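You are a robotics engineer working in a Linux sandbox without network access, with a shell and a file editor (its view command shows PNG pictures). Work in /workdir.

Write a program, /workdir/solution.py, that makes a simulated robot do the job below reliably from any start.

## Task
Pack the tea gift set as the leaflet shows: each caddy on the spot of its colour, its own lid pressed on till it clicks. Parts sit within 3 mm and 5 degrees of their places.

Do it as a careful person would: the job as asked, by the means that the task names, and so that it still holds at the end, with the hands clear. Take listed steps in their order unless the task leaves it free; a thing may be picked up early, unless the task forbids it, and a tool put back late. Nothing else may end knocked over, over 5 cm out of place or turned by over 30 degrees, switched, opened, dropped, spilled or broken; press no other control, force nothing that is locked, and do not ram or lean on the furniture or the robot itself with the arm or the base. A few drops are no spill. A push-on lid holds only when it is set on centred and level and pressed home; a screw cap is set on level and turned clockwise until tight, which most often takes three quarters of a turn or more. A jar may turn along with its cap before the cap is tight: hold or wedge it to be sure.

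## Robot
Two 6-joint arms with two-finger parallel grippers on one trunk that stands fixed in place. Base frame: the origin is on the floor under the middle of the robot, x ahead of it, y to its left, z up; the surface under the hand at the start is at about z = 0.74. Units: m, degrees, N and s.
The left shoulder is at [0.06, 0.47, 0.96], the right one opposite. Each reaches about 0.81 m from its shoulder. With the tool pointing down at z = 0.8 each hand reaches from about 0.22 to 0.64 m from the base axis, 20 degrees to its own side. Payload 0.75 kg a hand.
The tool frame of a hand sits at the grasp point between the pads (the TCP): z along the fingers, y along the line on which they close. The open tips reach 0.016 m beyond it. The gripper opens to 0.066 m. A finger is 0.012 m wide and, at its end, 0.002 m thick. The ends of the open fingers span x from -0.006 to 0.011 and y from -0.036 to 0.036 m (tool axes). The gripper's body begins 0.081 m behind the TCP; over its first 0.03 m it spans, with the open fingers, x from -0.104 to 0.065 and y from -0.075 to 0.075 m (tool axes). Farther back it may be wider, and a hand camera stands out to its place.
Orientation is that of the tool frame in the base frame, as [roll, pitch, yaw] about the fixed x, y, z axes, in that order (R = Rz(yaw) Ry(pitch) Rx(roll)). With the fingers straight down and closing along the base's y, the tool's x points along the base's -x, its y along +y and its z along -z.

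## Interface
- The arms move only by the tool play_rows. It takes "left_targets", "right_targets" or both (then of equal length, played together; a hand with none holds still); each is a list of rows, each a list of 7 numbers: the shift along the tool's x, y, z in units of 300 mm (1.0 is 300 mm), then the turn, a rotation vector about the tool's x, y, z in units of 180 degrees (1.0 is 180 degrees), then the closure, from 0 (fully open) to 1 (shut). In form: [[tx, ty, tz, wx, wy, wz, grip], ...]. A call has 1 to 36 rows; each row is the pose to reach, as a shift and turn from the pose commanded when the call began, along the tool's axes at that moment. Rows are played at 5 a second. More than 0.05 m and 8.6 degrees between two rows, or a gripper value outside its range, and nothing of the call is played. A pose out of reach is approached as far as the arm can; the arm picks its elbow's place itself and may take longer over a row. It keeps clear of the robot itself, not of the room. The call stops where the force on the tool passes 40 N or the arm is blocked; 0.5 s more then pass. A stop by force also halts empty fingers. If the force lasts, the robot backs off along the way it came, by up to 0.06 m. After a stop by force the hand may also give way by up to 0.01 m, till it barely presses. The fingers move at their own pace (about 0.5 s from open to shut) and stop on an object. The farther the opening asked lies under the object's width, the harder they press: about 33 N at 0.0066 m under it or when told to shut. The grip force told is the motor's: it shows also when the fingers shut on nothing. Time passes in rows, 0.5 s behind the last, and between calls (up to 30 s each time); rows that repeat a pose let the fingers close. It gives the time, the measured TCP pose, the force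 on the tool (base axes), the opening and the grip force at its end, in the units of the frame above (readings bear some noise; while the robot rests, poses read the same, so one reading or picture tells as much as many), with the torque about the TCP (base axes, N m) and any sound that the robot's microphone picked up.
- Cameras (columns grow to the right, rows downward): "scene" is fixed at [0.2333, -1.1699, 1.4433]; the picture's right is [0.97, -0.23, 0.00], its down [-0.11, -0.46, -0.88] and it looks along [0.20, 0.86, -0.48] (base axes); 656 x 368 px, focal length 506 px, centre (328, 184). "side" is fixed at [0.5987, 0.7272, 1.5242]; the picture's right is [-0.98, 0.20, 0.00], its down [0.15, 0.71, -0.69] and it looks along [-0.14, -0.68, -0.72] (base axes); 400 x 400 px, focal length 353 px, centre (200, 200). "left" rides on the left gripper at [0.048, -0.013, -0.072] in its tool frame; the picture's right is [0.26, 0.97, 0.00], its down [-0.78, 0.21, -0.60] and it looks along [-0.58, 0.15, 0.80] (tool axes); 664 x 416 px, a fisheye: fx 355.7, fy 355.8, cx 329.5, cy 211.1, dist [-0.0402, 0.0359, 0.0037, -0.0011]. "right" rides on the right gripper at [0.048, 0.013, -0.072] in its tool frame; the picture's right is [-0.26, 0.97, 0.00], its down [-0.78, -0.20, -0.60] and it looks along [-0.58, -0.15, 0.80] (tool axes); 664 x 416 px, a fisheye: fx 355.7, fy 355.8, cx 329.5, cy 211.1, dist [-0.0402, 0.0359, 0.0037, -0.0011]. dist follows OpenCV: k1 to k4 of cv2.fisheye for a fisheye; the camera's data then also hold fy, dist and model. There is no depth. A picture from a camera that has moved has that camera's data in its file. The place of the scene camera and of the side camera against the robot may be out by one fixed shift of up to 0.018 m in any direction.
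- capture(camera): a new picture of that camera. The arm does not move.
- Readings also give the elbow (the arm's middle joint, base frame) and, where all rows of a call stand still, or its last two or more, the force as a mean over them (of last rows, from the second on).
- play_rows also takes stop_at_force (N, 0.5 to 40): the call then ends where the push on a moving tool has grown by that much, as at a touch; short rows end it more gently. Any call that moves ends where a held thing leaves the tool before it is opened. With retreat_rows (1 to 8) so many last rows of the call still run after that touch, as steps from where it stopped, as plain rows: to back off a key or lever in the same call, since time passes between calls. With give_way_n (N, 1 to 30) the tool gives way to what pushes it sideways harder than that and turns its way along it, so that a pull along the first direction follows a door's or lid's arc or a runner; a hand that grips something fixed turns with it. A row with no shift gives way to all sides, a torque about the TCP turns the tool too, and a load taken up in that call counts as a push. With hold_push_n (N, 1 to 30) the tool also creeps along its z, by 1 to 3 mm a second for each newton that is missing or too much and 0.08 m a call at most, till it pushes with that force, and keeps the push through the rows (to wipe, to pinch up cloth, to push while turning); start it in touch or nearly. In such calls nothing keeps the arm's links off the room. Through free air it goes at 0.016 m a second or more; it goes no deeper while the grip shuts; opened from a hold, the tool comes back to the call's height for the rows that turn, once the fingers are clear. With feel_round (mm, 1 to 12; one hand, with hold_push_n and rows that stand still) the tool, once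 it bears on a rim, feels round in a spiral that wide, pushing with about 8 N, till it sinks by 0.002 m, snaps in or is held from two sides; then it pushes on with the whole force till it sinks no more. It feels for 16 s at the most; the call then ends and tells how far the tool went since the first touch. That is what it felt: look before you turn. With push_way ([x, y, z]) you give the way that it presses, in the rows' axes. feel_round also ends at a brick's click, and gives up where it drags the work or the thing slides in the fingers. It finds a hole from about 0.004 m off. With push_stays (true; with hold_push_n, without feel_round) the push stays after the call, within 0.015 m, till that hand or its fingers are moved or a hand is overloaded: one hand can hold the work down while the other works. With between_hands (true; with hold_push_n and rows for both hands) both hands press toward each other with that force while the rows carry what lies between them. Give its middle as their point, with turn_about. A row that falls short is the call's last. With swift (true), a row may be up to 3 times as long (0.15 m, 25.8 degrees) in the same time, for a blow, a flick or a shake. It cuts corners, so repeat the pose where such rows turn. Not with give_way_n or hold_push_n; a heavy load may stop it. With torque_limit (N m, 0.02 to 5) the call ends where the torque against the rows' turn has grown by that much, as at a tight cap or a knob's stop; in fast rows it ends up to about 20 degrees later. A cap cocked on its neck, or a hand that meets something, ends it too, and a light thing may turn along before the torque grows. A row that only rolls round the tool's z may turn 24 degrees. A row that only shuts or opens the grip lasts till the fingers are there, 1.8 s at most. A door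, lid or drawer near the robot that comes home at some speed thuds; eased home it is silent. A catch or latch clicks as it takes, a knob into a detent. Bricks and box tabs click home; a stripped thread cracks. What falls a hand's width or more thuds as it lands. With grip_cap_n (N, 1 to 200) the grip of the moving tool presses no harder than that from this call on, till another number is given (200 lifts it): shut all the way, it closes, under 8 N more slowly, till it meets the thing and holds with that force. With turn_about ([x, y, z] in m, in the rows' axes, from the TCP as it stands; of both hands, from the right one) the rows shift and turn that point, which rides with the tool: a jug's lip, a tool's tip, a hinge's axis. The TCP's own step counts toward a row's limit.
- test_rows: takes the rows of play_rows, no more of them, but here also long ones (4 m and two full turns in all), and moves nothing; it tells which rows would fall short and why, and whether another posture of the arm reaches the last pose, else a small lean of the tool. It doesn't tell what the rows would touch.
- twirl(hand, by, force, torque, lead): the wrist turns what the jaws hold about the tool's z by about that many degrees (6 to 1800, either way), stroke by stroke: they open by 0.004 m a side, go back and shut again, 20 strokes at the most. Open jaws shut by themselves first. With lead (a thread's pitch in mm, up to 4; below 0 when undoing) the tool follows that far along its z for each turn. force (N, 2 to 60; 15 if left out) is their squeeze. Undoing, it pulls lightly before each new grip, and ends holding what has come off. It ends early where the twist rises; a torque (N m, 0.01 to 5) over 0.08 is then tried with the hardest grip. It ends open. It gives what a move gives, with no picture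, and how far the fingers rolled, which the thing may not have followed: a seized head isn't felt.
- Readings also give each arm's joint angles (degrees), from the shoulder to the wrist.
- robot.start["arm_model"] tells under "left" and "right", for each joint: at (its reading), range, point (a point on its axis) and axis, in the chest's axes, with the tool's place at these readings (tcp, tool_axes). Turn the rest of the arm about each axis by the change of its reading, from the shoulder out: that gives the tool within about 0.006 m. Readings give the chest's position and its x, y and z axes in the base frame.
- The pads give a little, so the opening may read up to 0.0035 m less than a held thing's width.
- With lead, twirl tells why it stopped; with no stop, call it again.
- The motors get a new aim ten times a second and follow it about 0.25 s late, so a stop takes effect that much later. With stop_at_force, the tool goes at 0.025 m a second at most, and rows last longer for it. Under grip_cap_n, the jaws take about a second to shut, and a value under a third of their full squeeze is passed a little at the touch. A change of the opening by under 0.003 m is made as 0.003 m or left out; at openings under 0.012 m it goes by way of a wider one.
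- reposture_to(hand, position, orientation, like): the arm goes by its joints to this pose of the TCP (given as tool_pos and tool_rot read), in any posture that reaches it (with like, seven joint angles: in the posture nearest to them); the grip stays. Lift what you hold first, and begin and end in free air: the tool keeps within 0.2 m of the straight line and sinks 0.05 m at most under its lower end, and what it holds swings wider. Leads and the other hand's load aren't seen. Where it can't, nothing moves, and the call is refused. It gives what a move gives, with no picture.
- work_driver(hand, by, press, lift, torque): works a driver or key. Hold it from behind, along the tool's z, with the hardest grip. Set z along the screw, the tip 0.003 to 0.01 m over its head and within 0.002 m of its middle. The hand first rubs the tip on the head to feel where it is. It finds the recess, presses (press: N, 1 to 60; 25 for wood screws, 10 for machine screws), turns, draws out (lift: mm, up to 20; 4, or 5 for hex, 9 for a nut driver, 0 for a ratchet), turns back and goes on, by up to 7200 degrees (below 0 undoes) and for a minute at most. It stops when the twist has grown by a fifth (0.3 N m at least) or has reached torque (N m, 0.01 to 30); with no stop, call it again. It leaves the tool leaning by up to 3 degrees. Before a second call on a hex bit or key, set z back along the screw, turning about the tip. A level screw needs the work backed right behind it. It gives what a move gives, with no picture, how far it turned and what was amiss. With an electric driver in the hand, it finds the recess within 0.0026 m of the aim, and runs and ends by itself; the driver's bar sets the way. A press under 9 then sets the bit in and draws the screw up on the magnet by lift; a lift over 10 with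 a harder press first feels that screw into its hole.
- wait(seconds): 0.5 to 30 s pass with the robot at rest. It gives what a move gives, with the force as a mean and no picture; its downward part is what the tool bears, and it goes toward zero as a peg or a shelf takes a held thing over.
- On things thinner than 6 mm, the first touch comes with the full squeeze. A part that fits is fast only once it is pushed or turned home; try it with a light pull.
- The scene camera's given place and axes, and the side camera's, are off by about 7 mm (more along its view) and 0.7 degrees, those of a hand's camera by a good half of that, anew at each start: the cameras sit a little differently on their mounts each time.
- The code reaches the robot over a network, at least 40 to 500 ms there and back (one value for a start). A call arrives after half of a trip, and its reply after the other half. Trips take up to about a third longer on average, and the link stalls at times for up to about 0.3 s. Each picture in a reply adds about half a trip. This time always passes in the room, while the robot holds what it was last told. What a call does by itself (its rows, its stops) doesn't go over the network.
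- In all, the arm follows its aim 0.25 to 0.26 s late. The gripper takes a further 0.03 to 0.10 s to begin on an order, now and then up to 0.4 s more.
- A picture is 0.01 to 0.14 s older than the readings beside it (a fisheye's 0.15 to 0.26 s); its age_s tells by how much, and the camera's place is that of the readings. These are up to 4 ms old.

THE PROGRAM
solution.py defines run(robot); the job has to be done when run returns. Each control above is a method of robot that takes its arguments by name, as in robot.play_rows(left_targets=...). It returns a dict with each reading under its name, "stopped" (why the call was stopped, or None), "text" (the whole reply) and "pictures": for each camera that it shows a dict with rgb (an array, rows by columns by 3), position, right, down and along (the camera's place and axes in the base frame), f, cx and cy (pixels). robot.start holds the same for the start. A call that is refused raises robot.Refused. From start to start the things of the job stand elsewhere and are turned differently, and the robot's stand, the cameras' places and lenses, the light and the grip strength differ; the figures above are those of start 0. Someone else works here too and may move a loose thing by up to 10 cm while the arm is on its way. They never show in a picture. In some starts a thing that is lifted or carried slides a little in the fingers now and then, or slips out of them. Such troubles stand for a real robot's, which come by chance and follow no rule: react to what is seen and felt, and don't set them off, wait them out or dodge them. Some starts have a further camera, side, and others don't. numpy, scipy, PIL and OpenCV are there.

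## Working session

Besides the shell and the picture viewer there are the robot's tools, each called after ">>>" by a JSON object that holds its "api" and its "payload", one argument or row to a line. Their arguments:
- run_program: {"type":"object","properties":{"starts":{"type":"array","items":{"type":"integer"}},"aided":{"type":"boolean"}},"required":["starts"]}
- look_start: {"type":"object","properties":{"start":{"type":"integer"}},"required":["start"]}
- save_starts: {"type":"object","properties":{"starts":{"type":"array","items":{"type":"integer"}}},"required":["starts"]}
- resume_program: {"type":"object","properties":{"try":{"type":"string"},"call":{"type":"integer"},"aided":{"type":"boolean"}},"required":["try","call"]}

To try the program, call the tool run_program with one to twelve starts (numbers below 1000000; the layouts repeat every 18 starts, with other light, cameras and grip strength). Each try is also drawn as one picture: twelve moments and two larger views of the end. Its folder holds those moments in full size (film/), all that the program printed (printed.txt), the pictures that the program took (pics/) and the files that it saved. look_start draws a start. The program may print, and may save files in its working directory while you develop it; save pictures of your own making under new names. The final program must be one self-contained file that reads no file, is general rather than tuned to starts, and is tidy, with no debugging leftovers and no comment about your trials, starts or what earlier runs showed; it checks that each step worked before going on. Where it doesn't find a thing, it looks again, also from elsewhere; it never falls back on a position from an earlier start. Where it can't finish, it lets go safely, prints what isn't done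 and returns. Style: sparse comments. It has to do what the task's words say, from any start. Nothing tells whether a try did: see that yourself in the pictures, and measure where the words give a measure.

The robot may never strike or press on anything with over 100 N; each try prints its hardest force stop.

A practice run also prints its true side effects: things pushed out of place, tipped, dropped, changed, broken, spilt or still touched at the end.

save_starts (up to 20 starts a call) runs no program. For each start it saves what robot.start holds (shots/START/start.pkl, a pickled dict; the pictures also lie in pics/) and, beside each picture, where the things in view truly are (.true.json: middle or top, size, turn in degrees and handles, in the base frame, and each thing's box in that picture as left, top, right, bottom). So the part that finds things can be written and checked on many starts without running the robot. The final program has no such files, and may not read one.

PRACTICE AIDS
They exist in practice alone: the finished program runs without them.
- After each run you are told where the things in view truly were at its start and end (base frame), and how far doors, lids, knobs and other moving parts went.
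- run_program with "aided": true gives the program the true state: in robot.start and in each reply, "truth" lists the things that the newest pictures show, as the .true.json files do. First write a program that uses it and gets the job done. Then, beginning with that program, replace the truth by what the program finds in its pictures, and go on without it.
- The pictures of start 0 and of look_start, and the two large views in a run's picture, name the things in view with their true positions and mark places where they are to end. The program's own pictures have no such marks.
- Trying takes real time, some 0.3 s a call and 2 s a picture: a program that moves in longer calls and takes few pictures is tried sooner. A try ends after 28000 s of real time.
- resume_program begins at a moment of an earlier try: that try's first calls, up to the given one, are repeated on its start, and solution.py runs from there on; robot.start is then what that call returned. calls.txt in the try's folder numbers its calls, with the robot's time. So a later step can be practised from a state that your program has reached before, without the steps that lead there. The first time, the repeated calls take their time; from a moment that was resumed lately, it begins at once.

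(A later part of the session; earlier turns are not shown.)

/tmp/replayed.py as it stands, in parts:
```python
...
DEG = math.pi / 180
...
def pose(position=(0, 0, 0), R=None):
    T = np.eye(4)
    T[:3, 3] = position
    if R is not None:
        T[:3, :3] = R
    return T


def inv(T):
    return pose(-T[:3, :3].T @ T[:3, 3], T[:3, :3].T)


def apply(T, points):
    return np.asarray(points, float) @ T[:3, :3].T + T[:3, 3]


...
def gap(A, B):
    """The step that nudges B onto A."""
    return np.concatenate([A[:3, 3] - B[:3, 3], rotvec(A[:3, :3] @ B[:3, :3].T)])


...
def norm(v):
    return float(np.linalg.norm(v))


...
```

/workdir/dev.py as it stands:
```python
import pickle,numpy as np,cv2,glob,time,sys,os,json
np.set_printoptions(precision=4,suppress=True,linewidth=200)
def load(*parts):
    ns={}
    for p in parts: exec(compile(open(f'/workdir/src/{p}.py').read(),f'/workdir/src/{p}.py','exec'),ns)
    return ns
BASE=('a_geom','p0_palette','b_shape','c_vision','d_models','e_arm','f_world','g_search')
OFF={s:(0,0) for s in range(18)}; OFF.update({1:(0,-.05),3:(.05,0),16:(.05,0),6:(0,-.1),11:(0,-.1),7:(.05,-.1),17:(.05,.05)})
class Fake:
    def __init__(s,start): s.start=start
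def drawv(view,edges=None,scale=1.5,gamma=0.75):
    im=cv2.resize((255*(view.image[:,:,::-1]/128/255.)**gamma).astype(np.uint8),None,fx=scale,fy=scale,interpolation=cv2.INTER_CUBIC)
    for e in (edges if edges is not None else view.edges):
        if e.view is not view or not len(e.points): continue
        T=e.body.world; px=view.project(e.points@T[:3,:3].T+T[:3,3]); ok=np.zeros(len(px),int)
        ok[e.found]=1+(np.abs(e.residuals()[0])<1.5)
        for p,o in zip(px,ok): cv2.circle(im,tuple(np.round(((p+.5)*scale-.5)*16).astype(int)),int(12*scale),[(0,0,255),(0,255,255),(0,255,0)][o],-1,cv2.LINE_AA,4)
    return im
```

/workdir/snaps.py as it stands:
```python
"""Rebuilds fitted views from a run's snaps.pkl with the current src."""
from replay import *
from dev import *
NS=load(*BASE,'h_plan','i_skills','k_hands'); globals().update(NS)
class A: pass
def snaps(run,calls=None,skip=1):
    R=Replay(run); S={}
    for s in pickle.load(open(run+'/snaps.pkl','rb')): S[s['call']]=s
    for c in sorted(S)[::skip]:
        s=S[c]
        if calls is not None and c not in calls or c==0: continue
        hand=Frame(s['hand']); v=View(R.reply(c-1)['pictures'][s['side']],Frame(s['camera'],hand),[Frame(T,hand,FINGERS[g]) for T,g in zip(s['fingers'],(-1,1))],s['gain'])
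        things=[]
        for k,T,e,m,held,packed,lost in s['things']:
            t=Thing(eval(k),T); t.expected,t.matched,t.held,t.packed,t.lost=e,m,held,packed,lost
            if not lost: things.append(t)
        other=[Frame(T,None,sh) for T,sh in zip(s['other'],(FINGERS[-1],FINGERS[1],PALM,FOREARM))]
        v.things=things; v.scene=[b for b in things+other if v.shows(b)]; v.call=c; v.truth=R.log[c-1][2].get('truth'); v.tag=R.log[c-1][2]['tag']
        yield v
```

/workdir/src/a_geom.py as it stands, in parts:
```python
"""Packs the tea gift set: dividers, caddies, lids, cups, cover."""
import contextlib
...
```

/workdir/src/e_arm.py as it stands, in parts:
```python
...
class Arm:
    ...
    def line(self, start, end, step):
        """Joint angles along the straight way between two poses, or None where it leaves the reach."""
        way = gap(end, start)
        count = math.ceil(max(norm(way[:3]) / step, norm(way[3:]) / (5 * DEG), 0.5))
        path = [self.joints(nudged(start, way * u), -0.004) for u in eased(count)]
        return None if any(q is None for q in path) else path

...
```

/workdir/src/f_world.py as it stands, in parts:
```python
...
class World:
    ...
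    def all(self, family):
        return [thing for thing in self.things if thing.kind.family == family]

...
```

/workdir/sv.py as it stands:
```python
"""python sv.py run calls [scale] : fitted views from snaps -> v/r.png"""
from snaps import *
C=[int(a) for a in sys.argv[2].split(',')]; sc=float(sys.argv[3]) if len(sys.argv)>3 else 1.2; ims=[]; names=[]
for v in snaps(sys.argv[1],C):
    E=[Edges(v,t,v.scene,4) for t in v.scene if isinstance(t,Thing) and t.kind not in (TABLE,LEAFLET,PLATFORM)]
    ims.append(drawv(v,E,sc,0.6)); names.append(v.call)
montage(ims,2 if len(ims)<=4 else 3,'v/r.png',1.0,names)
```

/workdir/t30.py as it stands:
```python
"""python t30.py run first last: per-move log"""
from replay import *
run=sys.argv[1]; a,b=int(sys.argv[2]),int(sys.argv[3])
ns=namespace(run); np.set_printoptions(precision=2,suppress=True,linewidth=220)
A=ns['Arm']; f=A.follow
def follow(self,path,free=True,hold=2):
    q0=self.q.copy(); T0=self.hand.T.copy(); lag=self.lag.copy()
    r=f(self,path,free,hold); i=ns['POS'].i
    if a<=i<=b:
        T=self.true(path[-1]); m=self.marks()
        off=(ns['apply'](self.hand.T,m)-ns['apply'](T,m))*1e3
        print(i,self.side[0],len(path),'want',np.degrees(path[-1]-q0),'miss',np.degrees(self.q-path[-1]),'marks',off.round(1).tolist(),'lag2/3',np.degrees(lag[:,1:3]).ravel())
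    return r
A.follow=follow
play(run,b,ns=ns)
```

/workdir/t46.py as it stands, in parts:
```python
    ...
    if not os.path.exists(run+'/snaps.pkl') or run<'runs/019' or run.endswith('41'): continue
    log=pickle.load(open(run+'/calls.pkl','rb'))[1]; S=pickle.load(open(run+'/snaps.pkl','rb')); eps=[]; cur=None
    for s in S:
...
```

View /workdir/v/r.png

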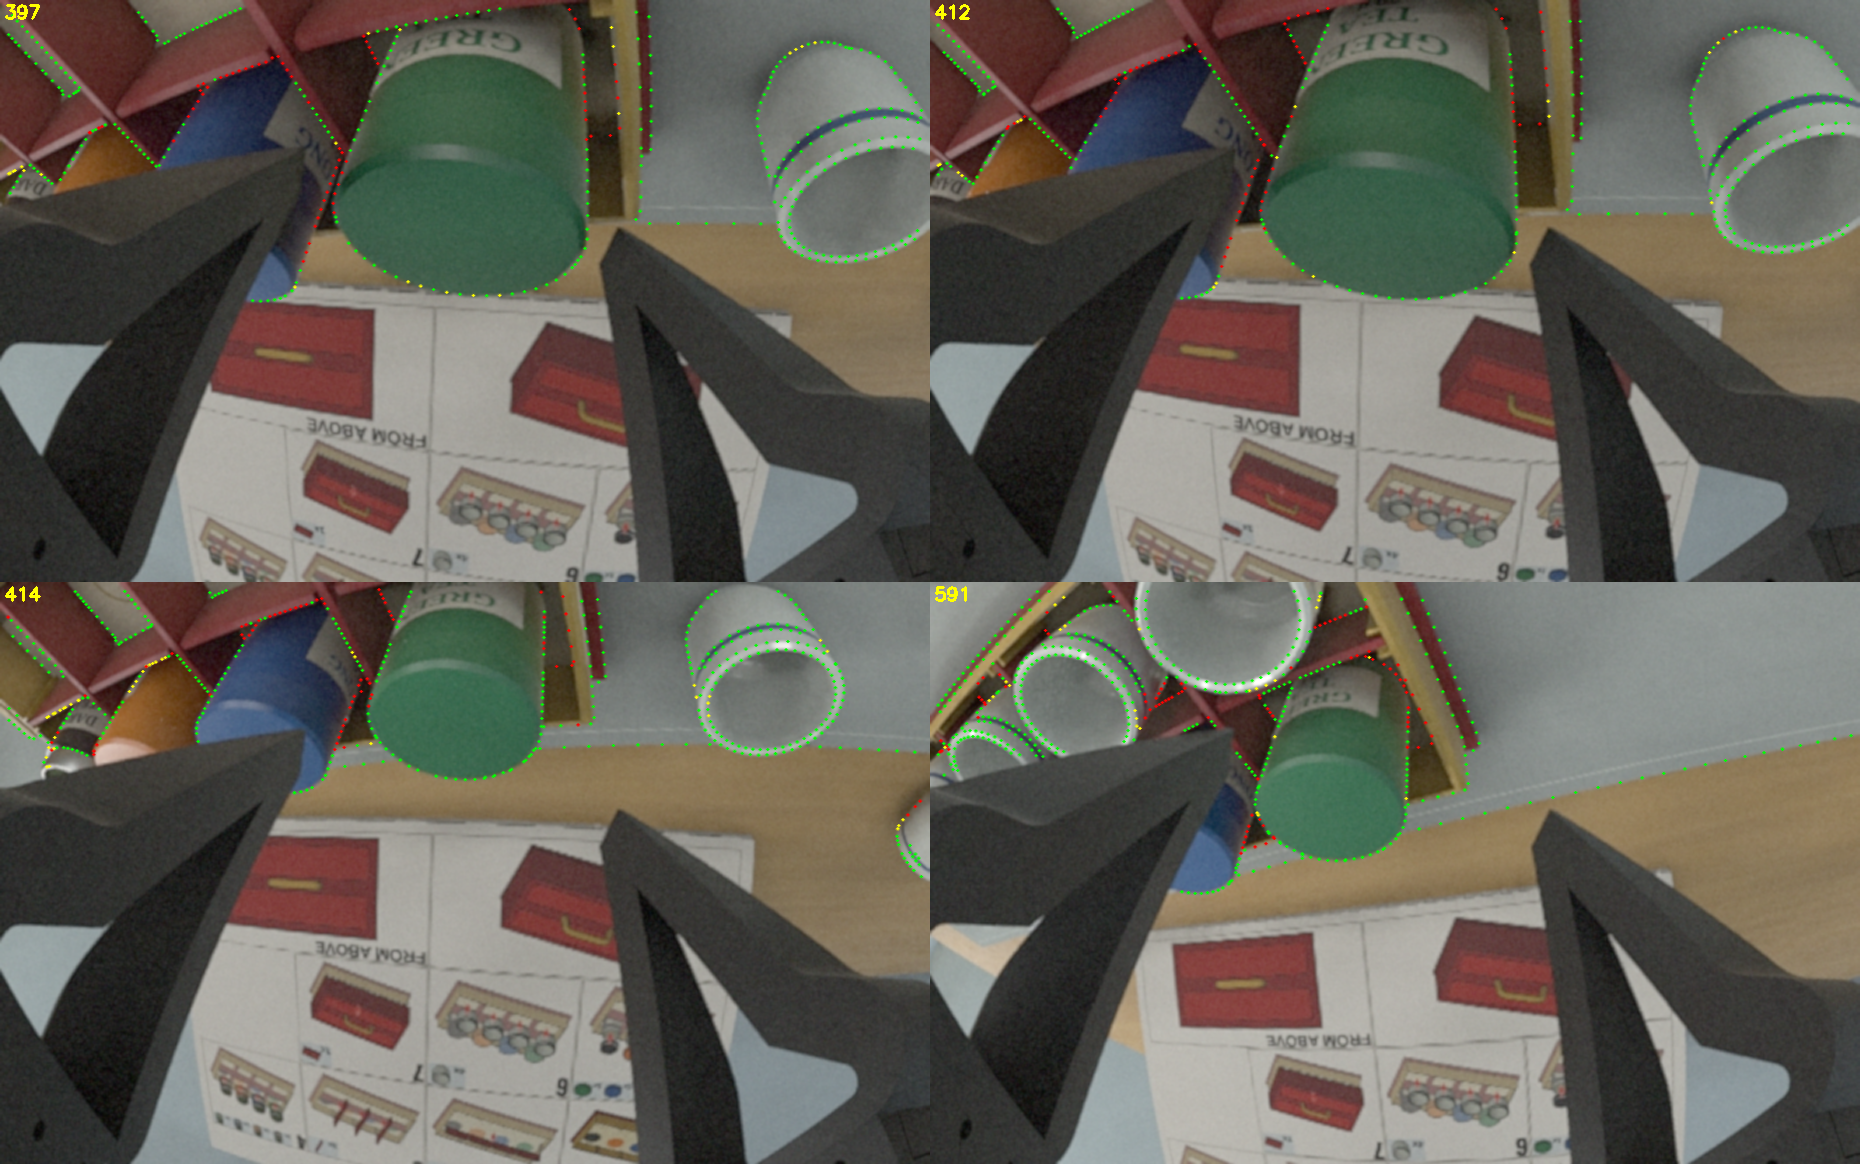

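```bash
cd /workdir && export OMP_NUM_THREADS=1 && cat > t48.py <<'E'
"""end state of each run: true offsets from the places (tray frame from the dividers) and the program's estimate"""
from snaps import *
np.set_printoptions(precision=1,suppress=True,linewidth=220)
ALL={}
for run in sorted(glob.glob('runs/'+sys.argv[1]+'*')):
    if not os.path.exists(run+'/snaps.pkl'): continue
    log=pickle.load(open(run+'/calls.pkl','rb'))[1]; S=pickle.load(open(run+'/snaps.pkl','rb'))
    if 'show' in sys.argv: print([r[2]['truth'] for r in log if r[2].get('truth')][-30][:3]); break
    aud=[s for s in S if 'audit' in log[s['call']-1][2]['tag']]
    if not aud: continue
    s=aud[-1]; tray=[t[1] for t in s['things'] if t[0]=='TRAY'][0]; T=[]
    for c in range(s['call'],s['call']-12,-1):
        for t in log[c-1][2].get('truth') or []:
            if all(t['name']!=u['name'] or norm(np.subtract(t['centre'],u['centre']))>.02 for u in T): T.append(t)
    div=[t for t in T if 'divider' in t['name']]; est=[apply(inv(tray),t[1][:3,3]) for t in s['things'] if t[0] in('LONG','SHORT')]
    if len(div)<4: print(run,'dividers',len(div)); continue
    o=np.mean([t['centre'][:2] for t in div],0)-np.mean(est,0)[:2]; line=''
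    for t in s['things']:
        if t[0][:3] in('CLO','CUP') and t[5]:
            e=apply(inv(tray),t[1][:3,3])[:2]; nom=np.array([.033*np.sign(e[0]),(np.floor(e[1]/.066)+.5)*.066])
            u=min(T,key=lambda u:norm(u['centre'][:2]-o-e)); tr=u['centre'][:2]-o
            if norm(tr-e)>.01: continue
            ALL.setdefault(t[0][:3],[]).append(np.r_[e-tr,tr-nom]*1e3); line+=f' {(tr-nom)*1e3}/{(e-nom)*1e3}'
    print(run[5:],line.replace('  ',' '))
for k,v in ALL.items():
    v=np.array(v); print(k,len(v),'est-true mean',v[:,:2].mean(0),'sd',v[:,:2].std(0),'true mean',v[:,2:].mean(0),'true dist pct',np.percentile(np.linalg.norm(v[:,2:],axis=1),[50,90,100]))
E
python t48.py 022 show; python t48.py 02
```

```text
[{'name': 'long divider', 'centre': [0.54, -0.07, 0.773], 'size': [0.263, 0.003, 0.032], 'yaw': 90.0, 'tilt': 0, 'foot_top_z': [0.757, 0.789]}, {'name': 'short divider', 'centre': [0.54, -0.136, 0.773], 'size': [0.13, 0.003, 0.032], 'yaw': 180.0, 'tilt': 0, 'foot_top_z': [0.757, 0.789]}, {'name': 'short divider', 'centre': [0.539, -0.07, 0.773], 'size': [0.13, 0.003, 0.032], 'yaw': 180.0, 'tilt': 0, 'foot_top_z': [0.757, 0.789]}]
020_start37  [0.2 1. ]/[-0.1 0.3] [0.2 1. ]/[-0.5 0.9] [1.2 1. ]/[1.1 0.3] [ 0.2 -1. ]/[-0.1 -1. ] [0.2 0. ]/[ 0.2 -0.2] [1.2 0. ]/[ 0.7 -0.5] [0.2 1. ]/[-0.4 0.5] [1.2 0. ]/[ 0.5 -0. ]
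020_start43  [ 1. -1.3]/[ 1.1 -0.8] [-0.  0.7]/[0.1 0.5] [-0. -0.3]/[ 0. -0.3] [-0. -0.3]/[-0.1 -0.5] [1. 0.7]/[0.9 0.6] [-0. -0.3]/[ 0.1 -0.1] [-0.  0.7]/[-0.2 0.2] [1. 0.7]/[0.6 0. ]
021_start38  [0.2 0.1]/[ 0.2 -0.1] [-0.8 0.1]/[-1. 0.] [-0.8 1.1]/[-0.8 1. ] [-0.8 0.1]/[-1.1 -0.1] [1.2 1.1]/[0.8 0.7] [0.2 0.1]/[-0.4 0.2] [-0.8 0.1]/[-1.1 -0.4] [ 1.2 -0.9]/[ 0.5 -0.9]
021_start44  [-0.8 0.5]/[-1.3 0.6] [ 1.2 -0.5]/[ 0.8 -0.7] [0.2 1.5]/[-0.1 1.4] [ 0.2 -0.5]/[ 0.3 -0.3] [ 0.2 -0.5]/[ 0. -0.3] [ 0.2 -1.5]/[ 0.2 -1. ] [ 1.2 -0.5]/[ 0.7 -0.2] [ 1.2 -0.5]/[ 0.9 -0.4]
021_start47  [0.1 0.3]/[-0.4 0.7] [1.1 0.3]/[0.9 0.4] [0.1 2.3]/[-0.3 1.8] [0.1 0.3]/[ 0.5 -0.1] [0.1 1.3]/[0.2 0.8] [1.1 0.3]/[ 0.5 -0.1] [0.1 0.3]/[0.4 0.5] [1.1 0.3]/[ 1.2 -0.1]
021_start49  [ 1.4 -0.1]/[1.3 0.2] [ 1.4 -1.1]/[ 1.2 -0.8] [0.4 0.9]/[0.1 0.4] [-1.6 -0.1]/[-1.6 -1. ] [ 0.4 -0.1]/[-0.1 -0.1] [ 1.4 -0.1]/[ 0.8 -0.2] [ 0.4 -0.1]/[ 0. -0.] [ 0.4 -0.1]/[ 0. -0.]
021_start52 
021_start53 
021_start63  [ 1.5 -0.6]/[ 1.5 -0.8] [-1.5 1.4]/[-1.  1.3] [ 0.5 -0.6]/[ 0.1 -0.8] [-0.5 0.4]/[-0.3 0.5] [ 0.5 -0.6]/[ 0.6 -0.4] [0.5 0.4]/[ 0.7 -0.1] [ 0.5 -0.6]/[ 0.5 -0.7] [ 0.5 -0.6]/[ 1. -0.5]
022_start55  [-1.1 -0.1]/[-0.4 -0.3] [-1.1 -0.1]/[-0.3 0.4] [-0.1 -0.1]/[0.6 0. ] [-0.1 0.9]/[0.2 0.4] [-0.1 -0.1]/[0.2 0. ] [-0.1 -0.1]/[0.1 0.2] [-0.1 -1.1]/[-0.3 -0.7] [-0.1 -1.1]/[ 0.3 -0.5]
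022_start57  [ 2.5 -0.5]/[1.8 0.4] [ 0.5 -0.5]/[0.5 0.1] [-1.5 -0.5]/[-1.3 -0.4] [0.5 0.5]/[0.9 1.2] [ 0.5 -0.5]/[ 0.3 -0.2] [0.5 0.5]/[0.4 0.3] [-0.5 -0.5]/[-0.2 -0.2] [-0.5 -0.5]/[-0.8 -0.4]
022_start58  [0.3 0.1]/[-0.3 0.4] [ 0.3 -0.9]/[ 0.2 -0.1] [-0.7 0.1]/[-0.8 0.4] [-0.7 -0.9]/[-1. -0.7] [-0.7 0.1]/[-0.5 0.4] [-0.7 0.1]/[-0.7 0.2] [-0.7 0.1]/[-0.8 0.1] [ 0.3 -0.9]/[ 0.4 -0.6]
022_start59  [-1.8 0.1]/[-1.1 0.3] [-0.8 1.1]/[-0.6 0.2] [1.2 2.1]/[0.8 1. ] [0.2 0.1]/[-0.3 -1.2] [0.2 0.1]/[-0.6 -0.9] [1.2 0.1]/[ 0.6 -0.7] [0.2 1.1]/[-0.5 -0. ] [0.2 0.1]/[ 0.3 -0.5]
022_start60  [-0.8 -0. ]/[-0.9 0.5] [-0.8 -1. ]/[-0.8 -0.5] [ 0.2 -0. ]/[ 0.3 -0.5] [ 0.2 -1. ]/[ 0.4 -1.2] [ 0.2 -0. ]/[0.3 0.1] [ 0.2 -0. ]/[0.4 0.3] [ 0.2 -0. ]/[-0.3 -0.4] [ 0.2 -1. ]/[-0.1 -1. ]
022_start61  [-0.4 0.8]/[0.2 0.7] [-0.4 0.8]/[-0.8 1.2] [-0.4 -0.2]/[-0.7 -0.4] [0.6 0.8]/[1. 0.6] [ 0.6 -0.2]/[-0.1 -0.3] [-0.4 -0.2]/[-0.4 -0.2] [-0.4 -0.2]/[-0.9 -0. ] [ 0.6 -0.2]/[-0.2 -0.1]
022_start66  [ 0.3 -0.7]/[-0.3 -0.9] [-1.7 0.3]/[-1.4 0.5] [-1.7 1.3]/[-1.8 1.3] [-0.7 0.3]/[-0.4 0.6] [0.3 0.3]/[-0.1 0.3] [-0.7 -0.7]/[-0.6 -0.3] [1.3 0.3]/[ 0.4 -0. ] [ 0.3 -0.7]/[-0.2 -0.4]
022_start68  [ 0.4 -0.3]/[ 0.7 -0.3] [-1.6 0.7]/[-1.4 0.8] [ 0.4 -0.3]/[-0.  0.2] [0.4 0.7]/[0.5 0.6] [ 0.4 -0.3]/[ 0.6 -0.3] [ 0.4 -1.3]/[ 0.7 -1. ] [-0.6 -0.3]/[-0.4 -0. ] [0.4 0.7]/[0. 0.3]
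022_start70  [ 1.4 -0.1]/[0.2 0.4] [ 0.4 -0.1]/[0.4 0.7] [-0.6 -1.1]/[-1.2 -0.6] [ 0.4 -0.1]/[ 0.2 -0.1] [-0.6 0.9]/[-0.9 1.1] [ 0.4 -0.1]/[-0.2 0.4] [ 1.4 -1.1]/[ 0.9 -0.6] [ 0.4 -0.1]/[-0.1 -0.1]
022_start71  [ 0.2 -0.5]/[ 0.2 -0.1] [-0.8 0.5]/[-1.  0.4] [-0.8 0.5]/[-0.6 0.9] [-1.8 -1.5]/[-0.8 -1.3] [-0.8 -0.5]/[-0.5 -0.3] [-0.8 -0.5]/[-0.7 -0.2] [ 0.2 -0.5]/[ 0.2 -1. ] [-0.8 -0.5]/[-0.7 -0.9]
CLO 68 est-true mean [-0.  0.] sd [0.4 0.4] true mean [-0.1  0.1] true dist pct [0.9 1.8 2.6]
CUP 68 est-true mean [-0.2 -0. ] sd [0.3 0.4] true mean [ 0.3 -0.1] true dist pct [0.7 1.3 1.7]
```

```bash
cd /workdir && grep -h -B4 -A5 "ADJUST" runs/022*/dev.txt | grep -E "ADJUST|released|settle" | cut -c1-150 | head -70; echo; sed -n '/PICK short divider/,$p' runs/022_start71/dev.txt | sed -n 1,45p | cut -c1-170
```

```text
[397 896s] ADJUST green caddy 47/68 [-3.1  1.4  0.2] est-true [-1.1  0.4  1.9] tilt 0.0/0
[410 915s]   settle 11 [ 0.2 -1.2] [-0.4  0.1  0.2]
[414 919s]  released 60/67 off [ 1.4  0.5  0.3 -0.   0.   0. ] est-true [-1.6  0.5  2. ] tilt 0.0/0
[283 677s] ADJUST blue caddy 38/65 [-1.4  1.6  0.1] est-true [-0.4  0.6  1.8] tilt 0.0/0
[287 684s]   settle 2 [ 0.6 -0.8] [ 0.1 -0.   0. ]
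[291 690s]  released 39/60 off [-0.2  0.3  0.1  0.   0.  -0. ] est-true [-0.2  1.2  1.8] tilt 0.0/0
[313 734s] ADJUST orange caddy 30/54 [ 2.  -0.1  0. ] est-true [ 0.  -0.1  1.7] tilt 0.0/0
[316 739s]   settle 1 [ 0.5 -0.4] [ 0.1  0.2 -0.1]
[318 741s] ADJUST orange caddy 38/61 [-1.5 -2.5 -0. ] est-true [ 0.5 -0.5  1.7] tilt 0.0/0
[320 745s]   settle 0 [ 0.5 -1. ] [ 0.4  0.1 -0. ]
[324 750s]  released 29/43 off [-1.1 -0.2 -0.1  0.  -0.  -0. ] est-true [-0.1 -0.2  1.6] tilt 0.0/0
[227 522s]   settle 1 [ 1.1 -1.4] [0.3 0.2 0. ]
[229 524s]   settle 1 [ 0.5 -1. ] [ 0.3 -0.2 -0.1]
[231 526s] ADJUST green caddy 81/101 [ 1.5 -0.4  0.2] est-true [ 0.5 -0.4 -0.2] tilt 0.0/0
[235 533s]   settle 2 [0.4 0.3] [ 0.3  0.  -0.1]
[239 538s]  released 76/93 off [-0.4  0.5  0.2 -0.   0.  -0. ] est-true [ 0.6 -0.5 -0.2] tilt 0.0/0
[322 731s] ADJUST orange caddy 32/51 [ 1.8 -3.5  0.1] est-true [ 1.8 -1.5  1.8] tilt 0.0/0
[330 744s]   settle 6 [0.3 0.5] [-0.1  0.  -0.1]
[334 749s]  released 34/50 off [-2.   0.6  0.1 -0.  -0.   0. ] est-true [ 1.  -0.4  1.8] tilt 0.0/0
[248 538s]   settle 1 [ 0.9 -0.1] [-0.1 -0.2 -0.2]
[250 540s]   settle 1 [0.3 1.2] [-0.  -0.   0.1]
[252 542s] ADJUST black caddy 70/88 [1.6 1.3 0.2] est-true [ 1.6  0.3 -0.2] tilt 0.0/0
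[258 550s]   settle 4 [ 0.4 -0.7] [ 0.4  0.1 -0.2]
[262 554s]  released 81/90 off [ 0.4  1.   0.2 -0.  -0.   0. ] est-true [ 1.4  0.  -0.2] tilt 0.0/0
[301 635s] ADJUST orange caddy 28/47 [ 0.4 -2.1 -0. ] est-true [ 1.4 -3.2  1.7] tilt 0.0/0
[303 639s]   settle 0 [ 0.5 -0.9] [ 1.1 -0.9 -0. ]
[307 644s]  released 30/47 off [-1.8  0.2  0.   0.  -0.  -0. ] est-true [ 1.2 -1.8  1.7] tilt 0.0/0
[441 936s] ADJUST green caddy 51/68 [-0.8  1.6  0.2] est-true [0.2 0.6 1.9] tilt 0.0/0
[444 941s]   settle 1 [ 0.4 -1.1] [-0.1  0.1  0.1]
[448 946s]  released 50/62 off [ 0.   0.3  0.2 -0.   0.   0. ] est-true [0.  0.3 1.9] tilt 0.0/0
[202 495s]   settle 1 [ 0.5 -0.4] [-0.1 -0.1  0. ]
[208 503s]   settle 5 [ 0.7 -0.4] [ 0.1 -0.2  0.2]
[210 505s] ADJUST orange caddy 63/102 [0.7 1.8 0.2] est-true [ 1.8  0.8 -0.2] tilt 0.0/0
[214 512s]   settle 2 [ 0.3 -0.8] [-0.1 -0.   0.2]
[218 517s]  released 83/95 off [-0.5 -0.   0.2  0.   0.  -0. ] est-true [ 1.5  1.  -0.2] tilt 0.0/0
[239 606s]   settle 5 [0.4 1.1] [0.6 0.  0.2]
[241 608s] ADJUST orange caddy 54/99 [1.4 0.5 0.3] est-true [ 8.4  7.5 -0.1] tilt 0.0/0
[332 795s]   settle 3 [0.5 0.7] [ 0.  -0.1  0.1]
[334 797s] ADJUST green caddy 80/106 [ 1.3 -0.6  0.2] est-true [ 8.3  7.4 -0.2] tilt 0.0/0
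[454 1035s] ADJUST green caddy 55/70 [-0.5  2.3  0.1] est-true [7.5 8.3 1.8] tilt 0.0/0
[468 1056s]   settle 12 [2.  3.7] [-0.1 -0.1  0.1]
[470 1058s] ADJUST green caddy 55/70 [ 1.7 -1.   0.2] est-true [7.7 8.  1.9] tilt 0.0/0
[552 1212s]   settle 12 [1.4 3.5] [ 0.1 -0.1 -0.3]
[554 1214s] ADJUST cup 68/116 [ 0.7 -1.4  0. ] est-true [ 8.7  7.6 -0.5] tilt 0.0/0

[77 207s] PICK short divider left lean 35 x -29 cost 1.0 final at [459.  30. 765.] q [-37.  46.  81. -44.  40.  86.]
[79 220s]  vantage left short divider True [412.  57. 869.]
[80 220s]  watch 104/105 moved [-0.2  0.  -0.   0.  -0.   0. ] est-true [-0.2 -0.2  0. ] tilt 0.0/0
[82 226s]  watch 71/73 moved [-0.1  0.  -0.  -0.  -0.  -0.1] est-true [-0.3 -0.2 -0. ] tilt 0.0/0
[84 229s]  watch 73/75 moved [ 0.1  0.  -0.  -0.  -0.  -0. ] est-true [-0.2 -0.1 -0. ] tilt 0.0/0
[85 232s]   settle 1 [0.4 0.4] [ 0.1 -0.  -0.1]
[86 234s]   jaws -5 -> 1.9 33.4 [ 0.9 -1.2  0.1 -0.2 -0.2  0.2]
[87 236s]  hold 73/75 moved [0. 0. 0. 0. 0. 0.] w 1.9 est-true [-0.4  1.1 -0.1] tilt 0.5/1
[89 249s]  vantage right short divider True [530. -97. 884.]
[90 249s]  hold 78/89 moved [-1.3 -0.   0.7  0.  -0.4 -0. ] w 1.9 est-true [-0.2  0.2 -0. ] tilt 0.1/0
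[92 253s]   settle 2 [ 0.9 -1.4] [ 0.1  0.1 -0. ]
[93 253s]  hold 84/94 moved [ 0.   0.  -0.3 -0.   0.2 -0. ] w 1.9 est-true [-0.2 -0.2 -0.4] tilt 0.3/0
[95 257s]  hold 72/76 moved [-0.   0.1 -0.1 -0.1 -0.4 -0.1] w 1.9 est-true [-1.  -0.4  0.1] tilt 0.6/1
[96 261s]   press 3 [-1.1  0.1  0.  -0.5  0.6  0.3] F [0.63, 0.23, 5.81] q [-49.  65.  39.  32.  56. -61.]
[97 261s]  hold 51/54 moved [-0.4 -0.  -0.1  0.  -0.4 -0. ] w 1.9 est-true [-0.9  0.  -0.1] tilt 0.5/0
[98 264s]   rest [-0.2  0.2  0.2 -0.  -0.  -0.1]
[99 266s]   jaws 20 -> 19.7 0.1 [-0.9  1.1 -3.5  0.2  0.1  0. ]
[102 268s]  released 62/63 off [-0.7 -0.1  0.3  0.3 -0.2 -0.1] est-true [-0.8 -0.1  0.1] tilt 0.3/0
[102 268s] SITS short divider [0.8 0.1 0.1] 62/63 est-true [-0.8 -0.  -0.1] tilt 0.1/0
[102 268s] PICK short divider right lean 28 x -40 cost 0.9 final at [419.  30. 765.] q [ 46.  47.  76.  29.  40. -62.]
[104 284s]  vantage right short divider True [362.   2. 873.]
[105 284s]  watch 103/105 moved [ 0.  -0.1 -0.   0.  -0.  -0. ] est-true [-0.6 -0.  -0.2] tilt 0.1/0
[107 291s]  watch 73/73 moved [ 0.  -0.  -0.   0.  -0.   0.1] est-true [-0.6 -0.  -0.2] tilt 0.1/0
[109 294s]  watch 89/95 moved [ 0.   0.1  0.  -0.  -0.   0. ] est-true [-0.6  0.1 -0.2] tilt 0.1/0
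[110 297s]   settle 1 [ 0.5 -0.2] [0.  0.  0.4]
[111 299s]   jaws -5 -> 1.9 33.6 [ 0.5  1.5  0.2  0.2 -0.3 -0.2]
[112 301s]  hold 89/95 moved [0. 0. 0. 0. 0. 0.] w 1.9 est-true [-1.3 -0.7  0.1] tilt 0.4/0
[114 313s]  vantage left short divider True [591. 107. 901.]
[115 313s]  hold 53/61 moved [-1.1 -0.   1.   0.  -0.1 -0. ] w 1.9 est-true [ 0.  -0.4 -1.3] tilt 0.2/0
[122 325s]   settle 7 [ 0.9 -1.3] [ 0.2  0.1 -0.2]
[123 325s]  hold 83/91 moved [-0.  -0.1 -0.2  0.1  0.3 -0. ] w 1.9 est-true [-0.4  0.2 -0.3] tilt 0.4/0
[125 328s]  hold 83/94 moved [-0.2  0.  -0.5 -0.  -0.2  0. ] w 1.9 est-true [-0.1 -0.5  0.2] tilt 0.5/1
[126 332s]   press 3 [ 2.2  2.5  5.3  0.9 -0.6 -0.4] F [5.92, 5.8, 10.6] q [ 48.  63.  40. -25.  58.  60.]
[127 332s]  hold 51/65 moved [-3.3 -0.  -2.6  0.  -4.9  0.1] w 1.9 est-true [-3.2 -2.9 -0.6] tilt 5.5/7
[128 334s]   rest [-0.2 -0.1  0.1 -0.  -0.   0. ]
[128 334s]   press 4 [-2.2  0.   5.9  0.9 -5.4 -0.5] F [3.49, 4.33, 0.86] q [ 48.  63.  40. -25.  58.  60.]
[128 334s] TROUBLE the descent was stopped
[129 336s] TROUBLE the short divider can't be set down in this grip
[129 336s] TROUBLE the short divider can't be set down in this grip
[131 345s] STOP play_rows stopped in row 8 (right hand): the force on the tool passed its limit at 40 N (the readings are from after the stop); the commanded pose is now 
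[131 345s] TEXT stops so far: 1, the hardest at 40 N | stopped in row 8 (right hand): the force on the tool passed its limit at 40 N (the readings are from after the stop
[131 345s] TROUBLE the right arm was stopped on its way
[132 346s] TEXT stops so far: 1, the hardest at 40 N
[133 352s] TEXT stops so far: 1, the hardest at 40 N
[134 357s] TEXT stops so far: 1, the hardest at 40 N
```

```bash
cd /workdir && export OMP_NUM_THREADS=1 && cat > t49.py <<'E'
from snaps import *
np.set_printoptions(precision=1,suppress=True,linewidth=220)
def show(run,a,b):
    log=pickle.load(open(run+'/calls.pkl','rb'))[1]; S={s['call']:s for s in pickle.load(open(run+'/snaps.pkl','rb'))}; side=S[a]['side']; print(run,side)
    def rd(i):
        r=log[i-1][2]; return pose(r[side+'_tool_pos'],Rotation.from_euler('xyz',r[side+'_tool_rot'],degrees=True).as_matrix())
    s=S[a]; th=min((t for t in s['things'] if t[0][:3] in('CLO','CAD','CUP')),key=lambda t:norm(t[1][:3,3]-s['hand'][:3,3])); foot=apply(inv(s['hand']),th[1][:3,3])
    T0=rd(a-1); nm=th[0].split("'")[1] if "'" in th[0] else 'cup'
    for i in range(a,b+1):
        n,k,r=log[i-1]
        if n=='capture':
            t=[t for t in S[i]['things'] if t[0]==th[0]][0]; u=[u for u in r.get('truth',[]) if nm in u['name'] and 'lid' not in u['name']]
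            print(i,'   look est',(t[1][:3,3]-th[1][:3,3])*1e3,'truth',u and (u[0]['centre'],u[0]['tilt']),'in hand',apply(inv(S[i]['hand']),t[1][:3,3])*1e3)
        else:
            T=rd(i); print(i,r['tag'][-1],'foot',(apply(T,foot)-apply(T0,foot))*1e3,'turn',gap(T,T0)[3:]/DEG,'w',r[side+'_width'],'F',r[side+'_ft_force'])
show('runs/022_start57',397,412); show('runs/022_start58',313,322); show('runs/022_start66',322,332); show('runs/022_start68',301,305)
E
python t49.py
```

```text
runs/022_start57 left
397    look est [0. 0. 0.] truth ([0.621, 0.08, 0.786], 0) in hand [30.2  0.7 62.2]
398 jaws foot [ 1.5 -1.1 -1.1] turn [-0.3 -0.5 -0.1] w 0.0467 F [3.5, -3.2, -0.3]
399 release foot [ 2.7 -1.3  4.7] turn [-0.5 -0.7 -0.1] w 0.0467 F [5.5, -3.9, -2.9]
400 settle foot [7.3 0.  1.2] turn [ 0.4 -1.1  0.4] w 0.0467 F [-7.9, 6.4, 0.1]
401 settle foot [ 7.  -0.4  1. ] turn [ 0.4 -1.1  0.4] w 0.0467 F [2.1, -1.2, -0.4]
402 settle foot [6.2 0.5 0.8] turn [ 0.7 -1.   0.2] w 0.0467 F [1.4, -0.6, -2.4]
403 settle foot [ 5.8 -0.3  1.4] turn [ 0.7 -0.9 -0.1] w 0.0467 F [4.5, -3.7, -2.6]
404 settle foot [ 5.9 -0.4  1.7] turn [ 0.6 -1.  -0.1] w 0.0467 F [6.5, -5.6, -1.7]
405 settle foot [ 5.9 -0.4 -0.8] turn [ 0.3 -0.9  0.1] w 0.0467 F [5.2, -3.6, 2.9]
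406 settle foot [ 6.1 -0.6 -0.1] turn [ 0.6 -1.   0.1] w 0.0467 F [-8.2, 7.0, -0.3]
407 settle foot [ 6.  -0.7 -0.6] turn [ 0.5 -1.   0.2] w 0.0467 F [9.1, -7.9, -2.0]
408 settle foot [ 5.9 -0.9 -0.3] turn [ 0.5 -1.   0.2] w 0.0467 F [0.6, 0.8, -2.5]
409 settle foot [ 6.1 -1.1  0.2] turn [ 0.4 -1.1  0.1] w 0.0467 F [4.3, -3.8, -2.3]
410 settle foot [ 5.4 -1.7 -0.8] turn [ 0.2 -1.   0.2] w 0.0467 F [-0.7, 0.2, 0.6]
411 jaws foot [ 5.6 -0.2 -1. ] turn [ 0.5 -1.   0.2] w 0.0648 F [-6.2, 4.6, 0.6]
412    look est [ 4.5 -0.9  0. ] truth ([0.626, 0.079, 0.786], 0) in hand [30.  -0.3 61. ]
runs/022_start58 left
313    look est [0. 0. 0.] truth ([0.575, -0.053, 0.786], 0) in hand [46.8 -1.6 52.9]
314 jaws foot [ 1.6 -0.1  0.3] turn [-0.2 -0.3 -0.1] w 0.047 F [-5.2, 4.3, 1.5]
315 release foot [0.2 1.2 0.4] turn [ 0.1  0.1 -0.3] w 0.047 F [2.0, -2.2, -3.9]
316 settle foot [-3.3 -1.3  1.1] turn [-0.7  1.2 -0.4] w 0.047 F [2.8, -2.2, -2.8]
317 jaws foot [-3.3 -2.2  2. ] turn [-0.8  1.  -0.6] w 0.0651 F [4.3, -4.2, -1.1]
318    look est [-3.6 -2.3 -0. ] truth ([0.571, -0.055, 0.786], 0) in hand [48.3 -1.3 54.4]
319 jaws foot [-1.8 -0.6  2.2] turn [-0.7  0.9 -0.4] w 0.047 F [0.0, 0.3, -0.9]
320 release foot [-3.   0.5  2.6] turn [-0.3  1.1 -0.6] w 0.047 F [6.0, -5.5, -2.6]
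321 jaws foot [-1.1 -1.5  8.3] turn [-1.   0.7 -0.3] w 0.0648 F [8.3, -7.9, -2.1]
322    look est [-2.5 -0.2 -0.1] truth ([0.572, -0.053, 0.786], 0) in hand [54.2 -2.  57.4]
runs/022_start66 left
322    look est [0. 0. 0.] truth ([0.573, -0.055, 0.786], 0) in hand [43.5 -0.6 53.5]
323 jaws foot [-0.1  0.   0.6] turn [0.  0.2 0.2] w 0.0468 F [-6.2, 4.7, -0.1]
324 release foot [0.4 1.2 2.5] turn [0.3 0.3 0.4] w 0.0468 F [9.8, -7.7, -3.0]
325 settle foot [-2.8  2.2  0.7] turn [-0.2  0.9  0.3] w 0.0468 F [9.3, -7.7, -2.9]
326 settle foot [-2.6  2.7  0.8] turn [-0.2  0.6  0.1] w 0.0468 F [3.4, -3.8, -2.4]
327 settle foot [-2.3  2.5  1.6] turn [-0.2  0.5  0.1] w 0.0468 F [0.0, 0.1, -3.0]
328 settle foot [-2.3  3.7  1.8] turn [-0.1  0.8  0.4] w 0.0468 F [1.5, -2.0, -4.1]
329 settle foot [-3.1  2.2  2.5] turn [-0.4  0.9  0.1] w 0.0468 F [4.9, -5.3, -2.2]
330 settle foot [-2.3  2.9  2.7] turn [-0.4  0.8  0.3] w 0.0468 F [3.7, -2.8, -3.2]
331 jaws foot [-1.9  3.5  2.8] turn [-0.4  0.9  0.5] w 0.0648 F [1.5, -1.5, -2.4]
332    look est [-3.4  3.6 -0. ] truth ([0.57, -0.052, 0.786], 0) in hand [46.3 -1.8 55. ]
runs/022_start68 left
301    look est [0. 0. 0.] truth ([0.572, -0.052, 0.786], 0) in hand [41.5 -2.1 52.4]
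302 jaws foot [0.3 0.  0.3] turn [0. 0. 0.] w 0.0473 F [-0.2, -0.5, 0.6]
303 release foot [-1.4  0.9  0.9] turn [ 0.4  0.4 -0.2] w 0.0473 F [1.5, -0.5, -1.6]
304 jaws foot [-1.2  0.6  1.9] turn [0.2 0.5 0. ] w 0.0653 F [2.4, -2.2, -3.4]
305    look est [-1.9  1.9  0.1] truth ([0.57, -0.051, 0.786], 0) in hand [44.  -1.7 52.4]
```

```bash
cd /workdir && export OMP_NUM_THREADS=1 && python t30.py runs/022_start71 125 137 | cut -c1-220; sed -n '/^\[131 345s\] TROUBLE/,$p' runs/022_start71/dev.txt | grep -v "TEXT stops" | sed -n 1,32p | cut -c1-170; python sv.py runs/022_start71 125,127,135,136,137,138,139 0.9
```

```text
126 r 7 want [-0.01  2.29  1.68  0.79 -2.68  0.91] miss [-0.01 -0.6  -0.76 -1.15 -0.31  0.46] marks [[7.8, 3.1, 12.3], [7.8, 3.0, 16.6]] lag2/3 [2.15 0.7  0.51 0.03]
128 r 1 want [0. 0. 0. 0. 0. 0.] miss [ 0.01 -0.09  0.16 -0.02 -0.06  0.04] marks [[-0.2, -0.1, 0.1], [-0.2, -0.1, 0.1]] lag2/3 [2.15 0.7  0.51 0.03]
129 r 3 want [ 0.01 -2.67 -1.48  0.94  3.8  -1.91] miss [-0.02  0.37  1.1   0.41 -0.4  -0.41] marks [[-4.3, -2.8, -10.8], [-4.1, -1.6, -13.2]] lag2/3 [2.15 0.7  0.51 0.03]
130 l 16 want [ 23.94 -72.    74.19  37.63  15.23 -75.76] miss [-0.02 -0.23  0.13  0.07  0.31  0.02] marks [[-1.9, 0.2, 0.3]] lag2/3 [2.19 0.92 0.38 0.07]
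131 r 25 want [  -0.9   -15.88   31.42   43.79  -13.32 -110.37] miss [  0.71  14.4  -30.29 -41.29  18.21 105.04] marks [[88.3, -15.7, 10.6], [218.8, -140.4, 10.2]] lag2/3 [2.15 0.7  0.51 0.03]
133 r 22 want [  -0.74  -14.36   30.3    41.35  -18.35 -105.07] miss [ 0.05  0.08 -0.13 -0.2   0.01  0.43] marks [[0.1, 0.2, -0.2], [0.7, 0.2, -0.4]] lag2/3 [2.15 0.7  0.51 0.03]
134 l 15 want [-64.    27.94   5.2   57.18 -56.73 -84.32] miss [-0.   -0.24  0.27 -0.56 -0.27  0.4 ] marks [[-1.7, 0.6, -0.2]] lag2/3 [2.15 0.93 0.37 0.1 ]
136 r 2 want [ 0.07  1.16  0.21  0.06 -1.1  -0.56] miss [-0.05 -0.13  0.03  0.01  0.1  -0.06] marks [[0.3, -0.3, 1.1], [0.2, -0.3, 1.2]] lag2/3 [2.16 0.7  0.52 0.03]
[131 345s] TROUBLE the right arm was stopped on its way
[134 357s]  vantage left short divider True [299. 118. 887.]
[135 357s]  hold 58/62 moved [ 0.6  0.1  1.3 -0.1 -0.4 -0.1] w 1.9 est-true [-3.5 -1.6  0.1] tilt 0.3/1
[136 361s]   settle 1 [0.4 1.2] [ 0. -0.  0.]
[137 361s]  hold 56/92 moved [-0.2 -0.  -0.6  0.  -0.4 -0. ] w 1.9 est-true [-3.4 -2.1 -0.4] tilt 0.4/0
[139 366s]  hold 65/68 moved [-0.2  0.1 -0.5 -0.1  0.  -0. ] w 1.9 est-true [-3.7 -1.7  0.3] tilt 0.6/1
[140 370s]   press 3 [ 0.4 -0.3  0.  -0.3 -0.3  0.3] F [-2.53, -3.04, 8.64] q [ 47.  48.  71.  19.  46. -53.]
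[141 370s]  hold 54/54 moved [-0.3 -0.  -0.   0.  -0.  -0. ] w 1.9 est-true [-3.3 -1.8 -0.2] tilt 0.5/0
[142 373s]   rest [-0.1  0.   0.2 -0.1 -0.1  0.2]
[143 375s]   jaws 20 -> 19.7 0.0 [-0.2  0.1  0.2  0.   0.1  0. ]
[146 377s]  released 64/64 off [ 0.4  0.3 -0.4  0.3 -0.1  0.3] est-true [-3.  -1.7 -0.5] tilt 0.3/0
[148 394s]  vantage left tray True [551.  73. 868.]
[151 409s]  vantage right tray True [492. -37. 905.]
[152 409s] AUDIT [('long di', 0.2, '140/145'), ('short d', 0.9, '52/55')]
[152 409s] PICK short divider right lean 28 x -28 cost 0.8 final at [420.  30. 764.] q [ 47.  48.  73.  28.  41. -61.]
[153 414s]  vantage right short divider True [335.   8. 874.]
[154 414s]  watch 90/99 moved [ 0.1  0.   0.2 -0.1 -0.1  0.1] est-true [11.9 12.1 -0.4] tilt 0.2/0
[156 421s]  watch 64/85 moved [-0.1  0.   0.  -0.  -0.1 -0.1] est-true [11.9 12.2 -0.3] tilt 0.2/0
[158 425s]  watch 84/97 moved [ 0.1  0.   0.  -0.   0.1  0.1] est-true [12.  12.2 -0.3] tilt 0.1/0
[160 429s]   settle 2 [1.  0.7] [-0.1  0.3 -0.1]
[161 431s]   jaws -5 -> 1.9 33.1 [ 1.2 -0.3  0.2  0.1 -0.  -0.1]
[162 433s]  hold 84/97 moved [0. 0. 0. 0. 0. 0.] w 1.9 est-true [11.8 12.4  0.1] tilt 0.4/0
[164 446s]  vantage left short divider True [584.  78. 874.]
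[165 446s]  hold 88/88 moved [ 0.1 -0.   0.3  0.  -0.  -0. ] w 1.9 est-true [12.3 12.1 -0.5] tilt 0.3/0
[177 465s]   settle 12 [ 0.7 -0.1] [ 0.  -0.2 -0.2]
[178 465s]  hold 85/95 moved [ 0.4 -0.  -0.3  0.   0.2  0. ] w 1.9 est-true [12.  12.1 -1.2] tilt 0.1/0
[180 468s]  hold 79/83 moved [-0.3 -0.1 -0.3  0.1 -0.5  0. ] w 1.9 est-true [12.1 12.2 -0.1] tilt 1.0/2
[181 472s]   press 3 [ 1.3  1.   2.5  0.6 -0.  -0.2] F [0.17, -0.29, 7.88] q [ 47.  61.  45. -25.  56.  60.]
[182 472s]  hold 68/75 moved [-2.3 -0.1 -1.1  0.1 -3.7  0. ] w 1.9 est-true [10.2 10.5 -0.6] tilt 3.8/5
[183 475s]   rest [ 1.4  1.7  2.9  0.1 -0.1  0.1]
[184 477s]   press 4 [1.3 1.7 0.4 0.7 0.2 0.1] F [-1.6, -2.9, 7.1] q [ 46.  65.  36. -20.  62.  55.]
[185 477s]  hold 37/53 moved [ 0.1 -0.1  0.4  0.1  0.1 -0.1] w 1.9 est-true [ 8.8  7.6 -1.3] tilt 0.7/1
```

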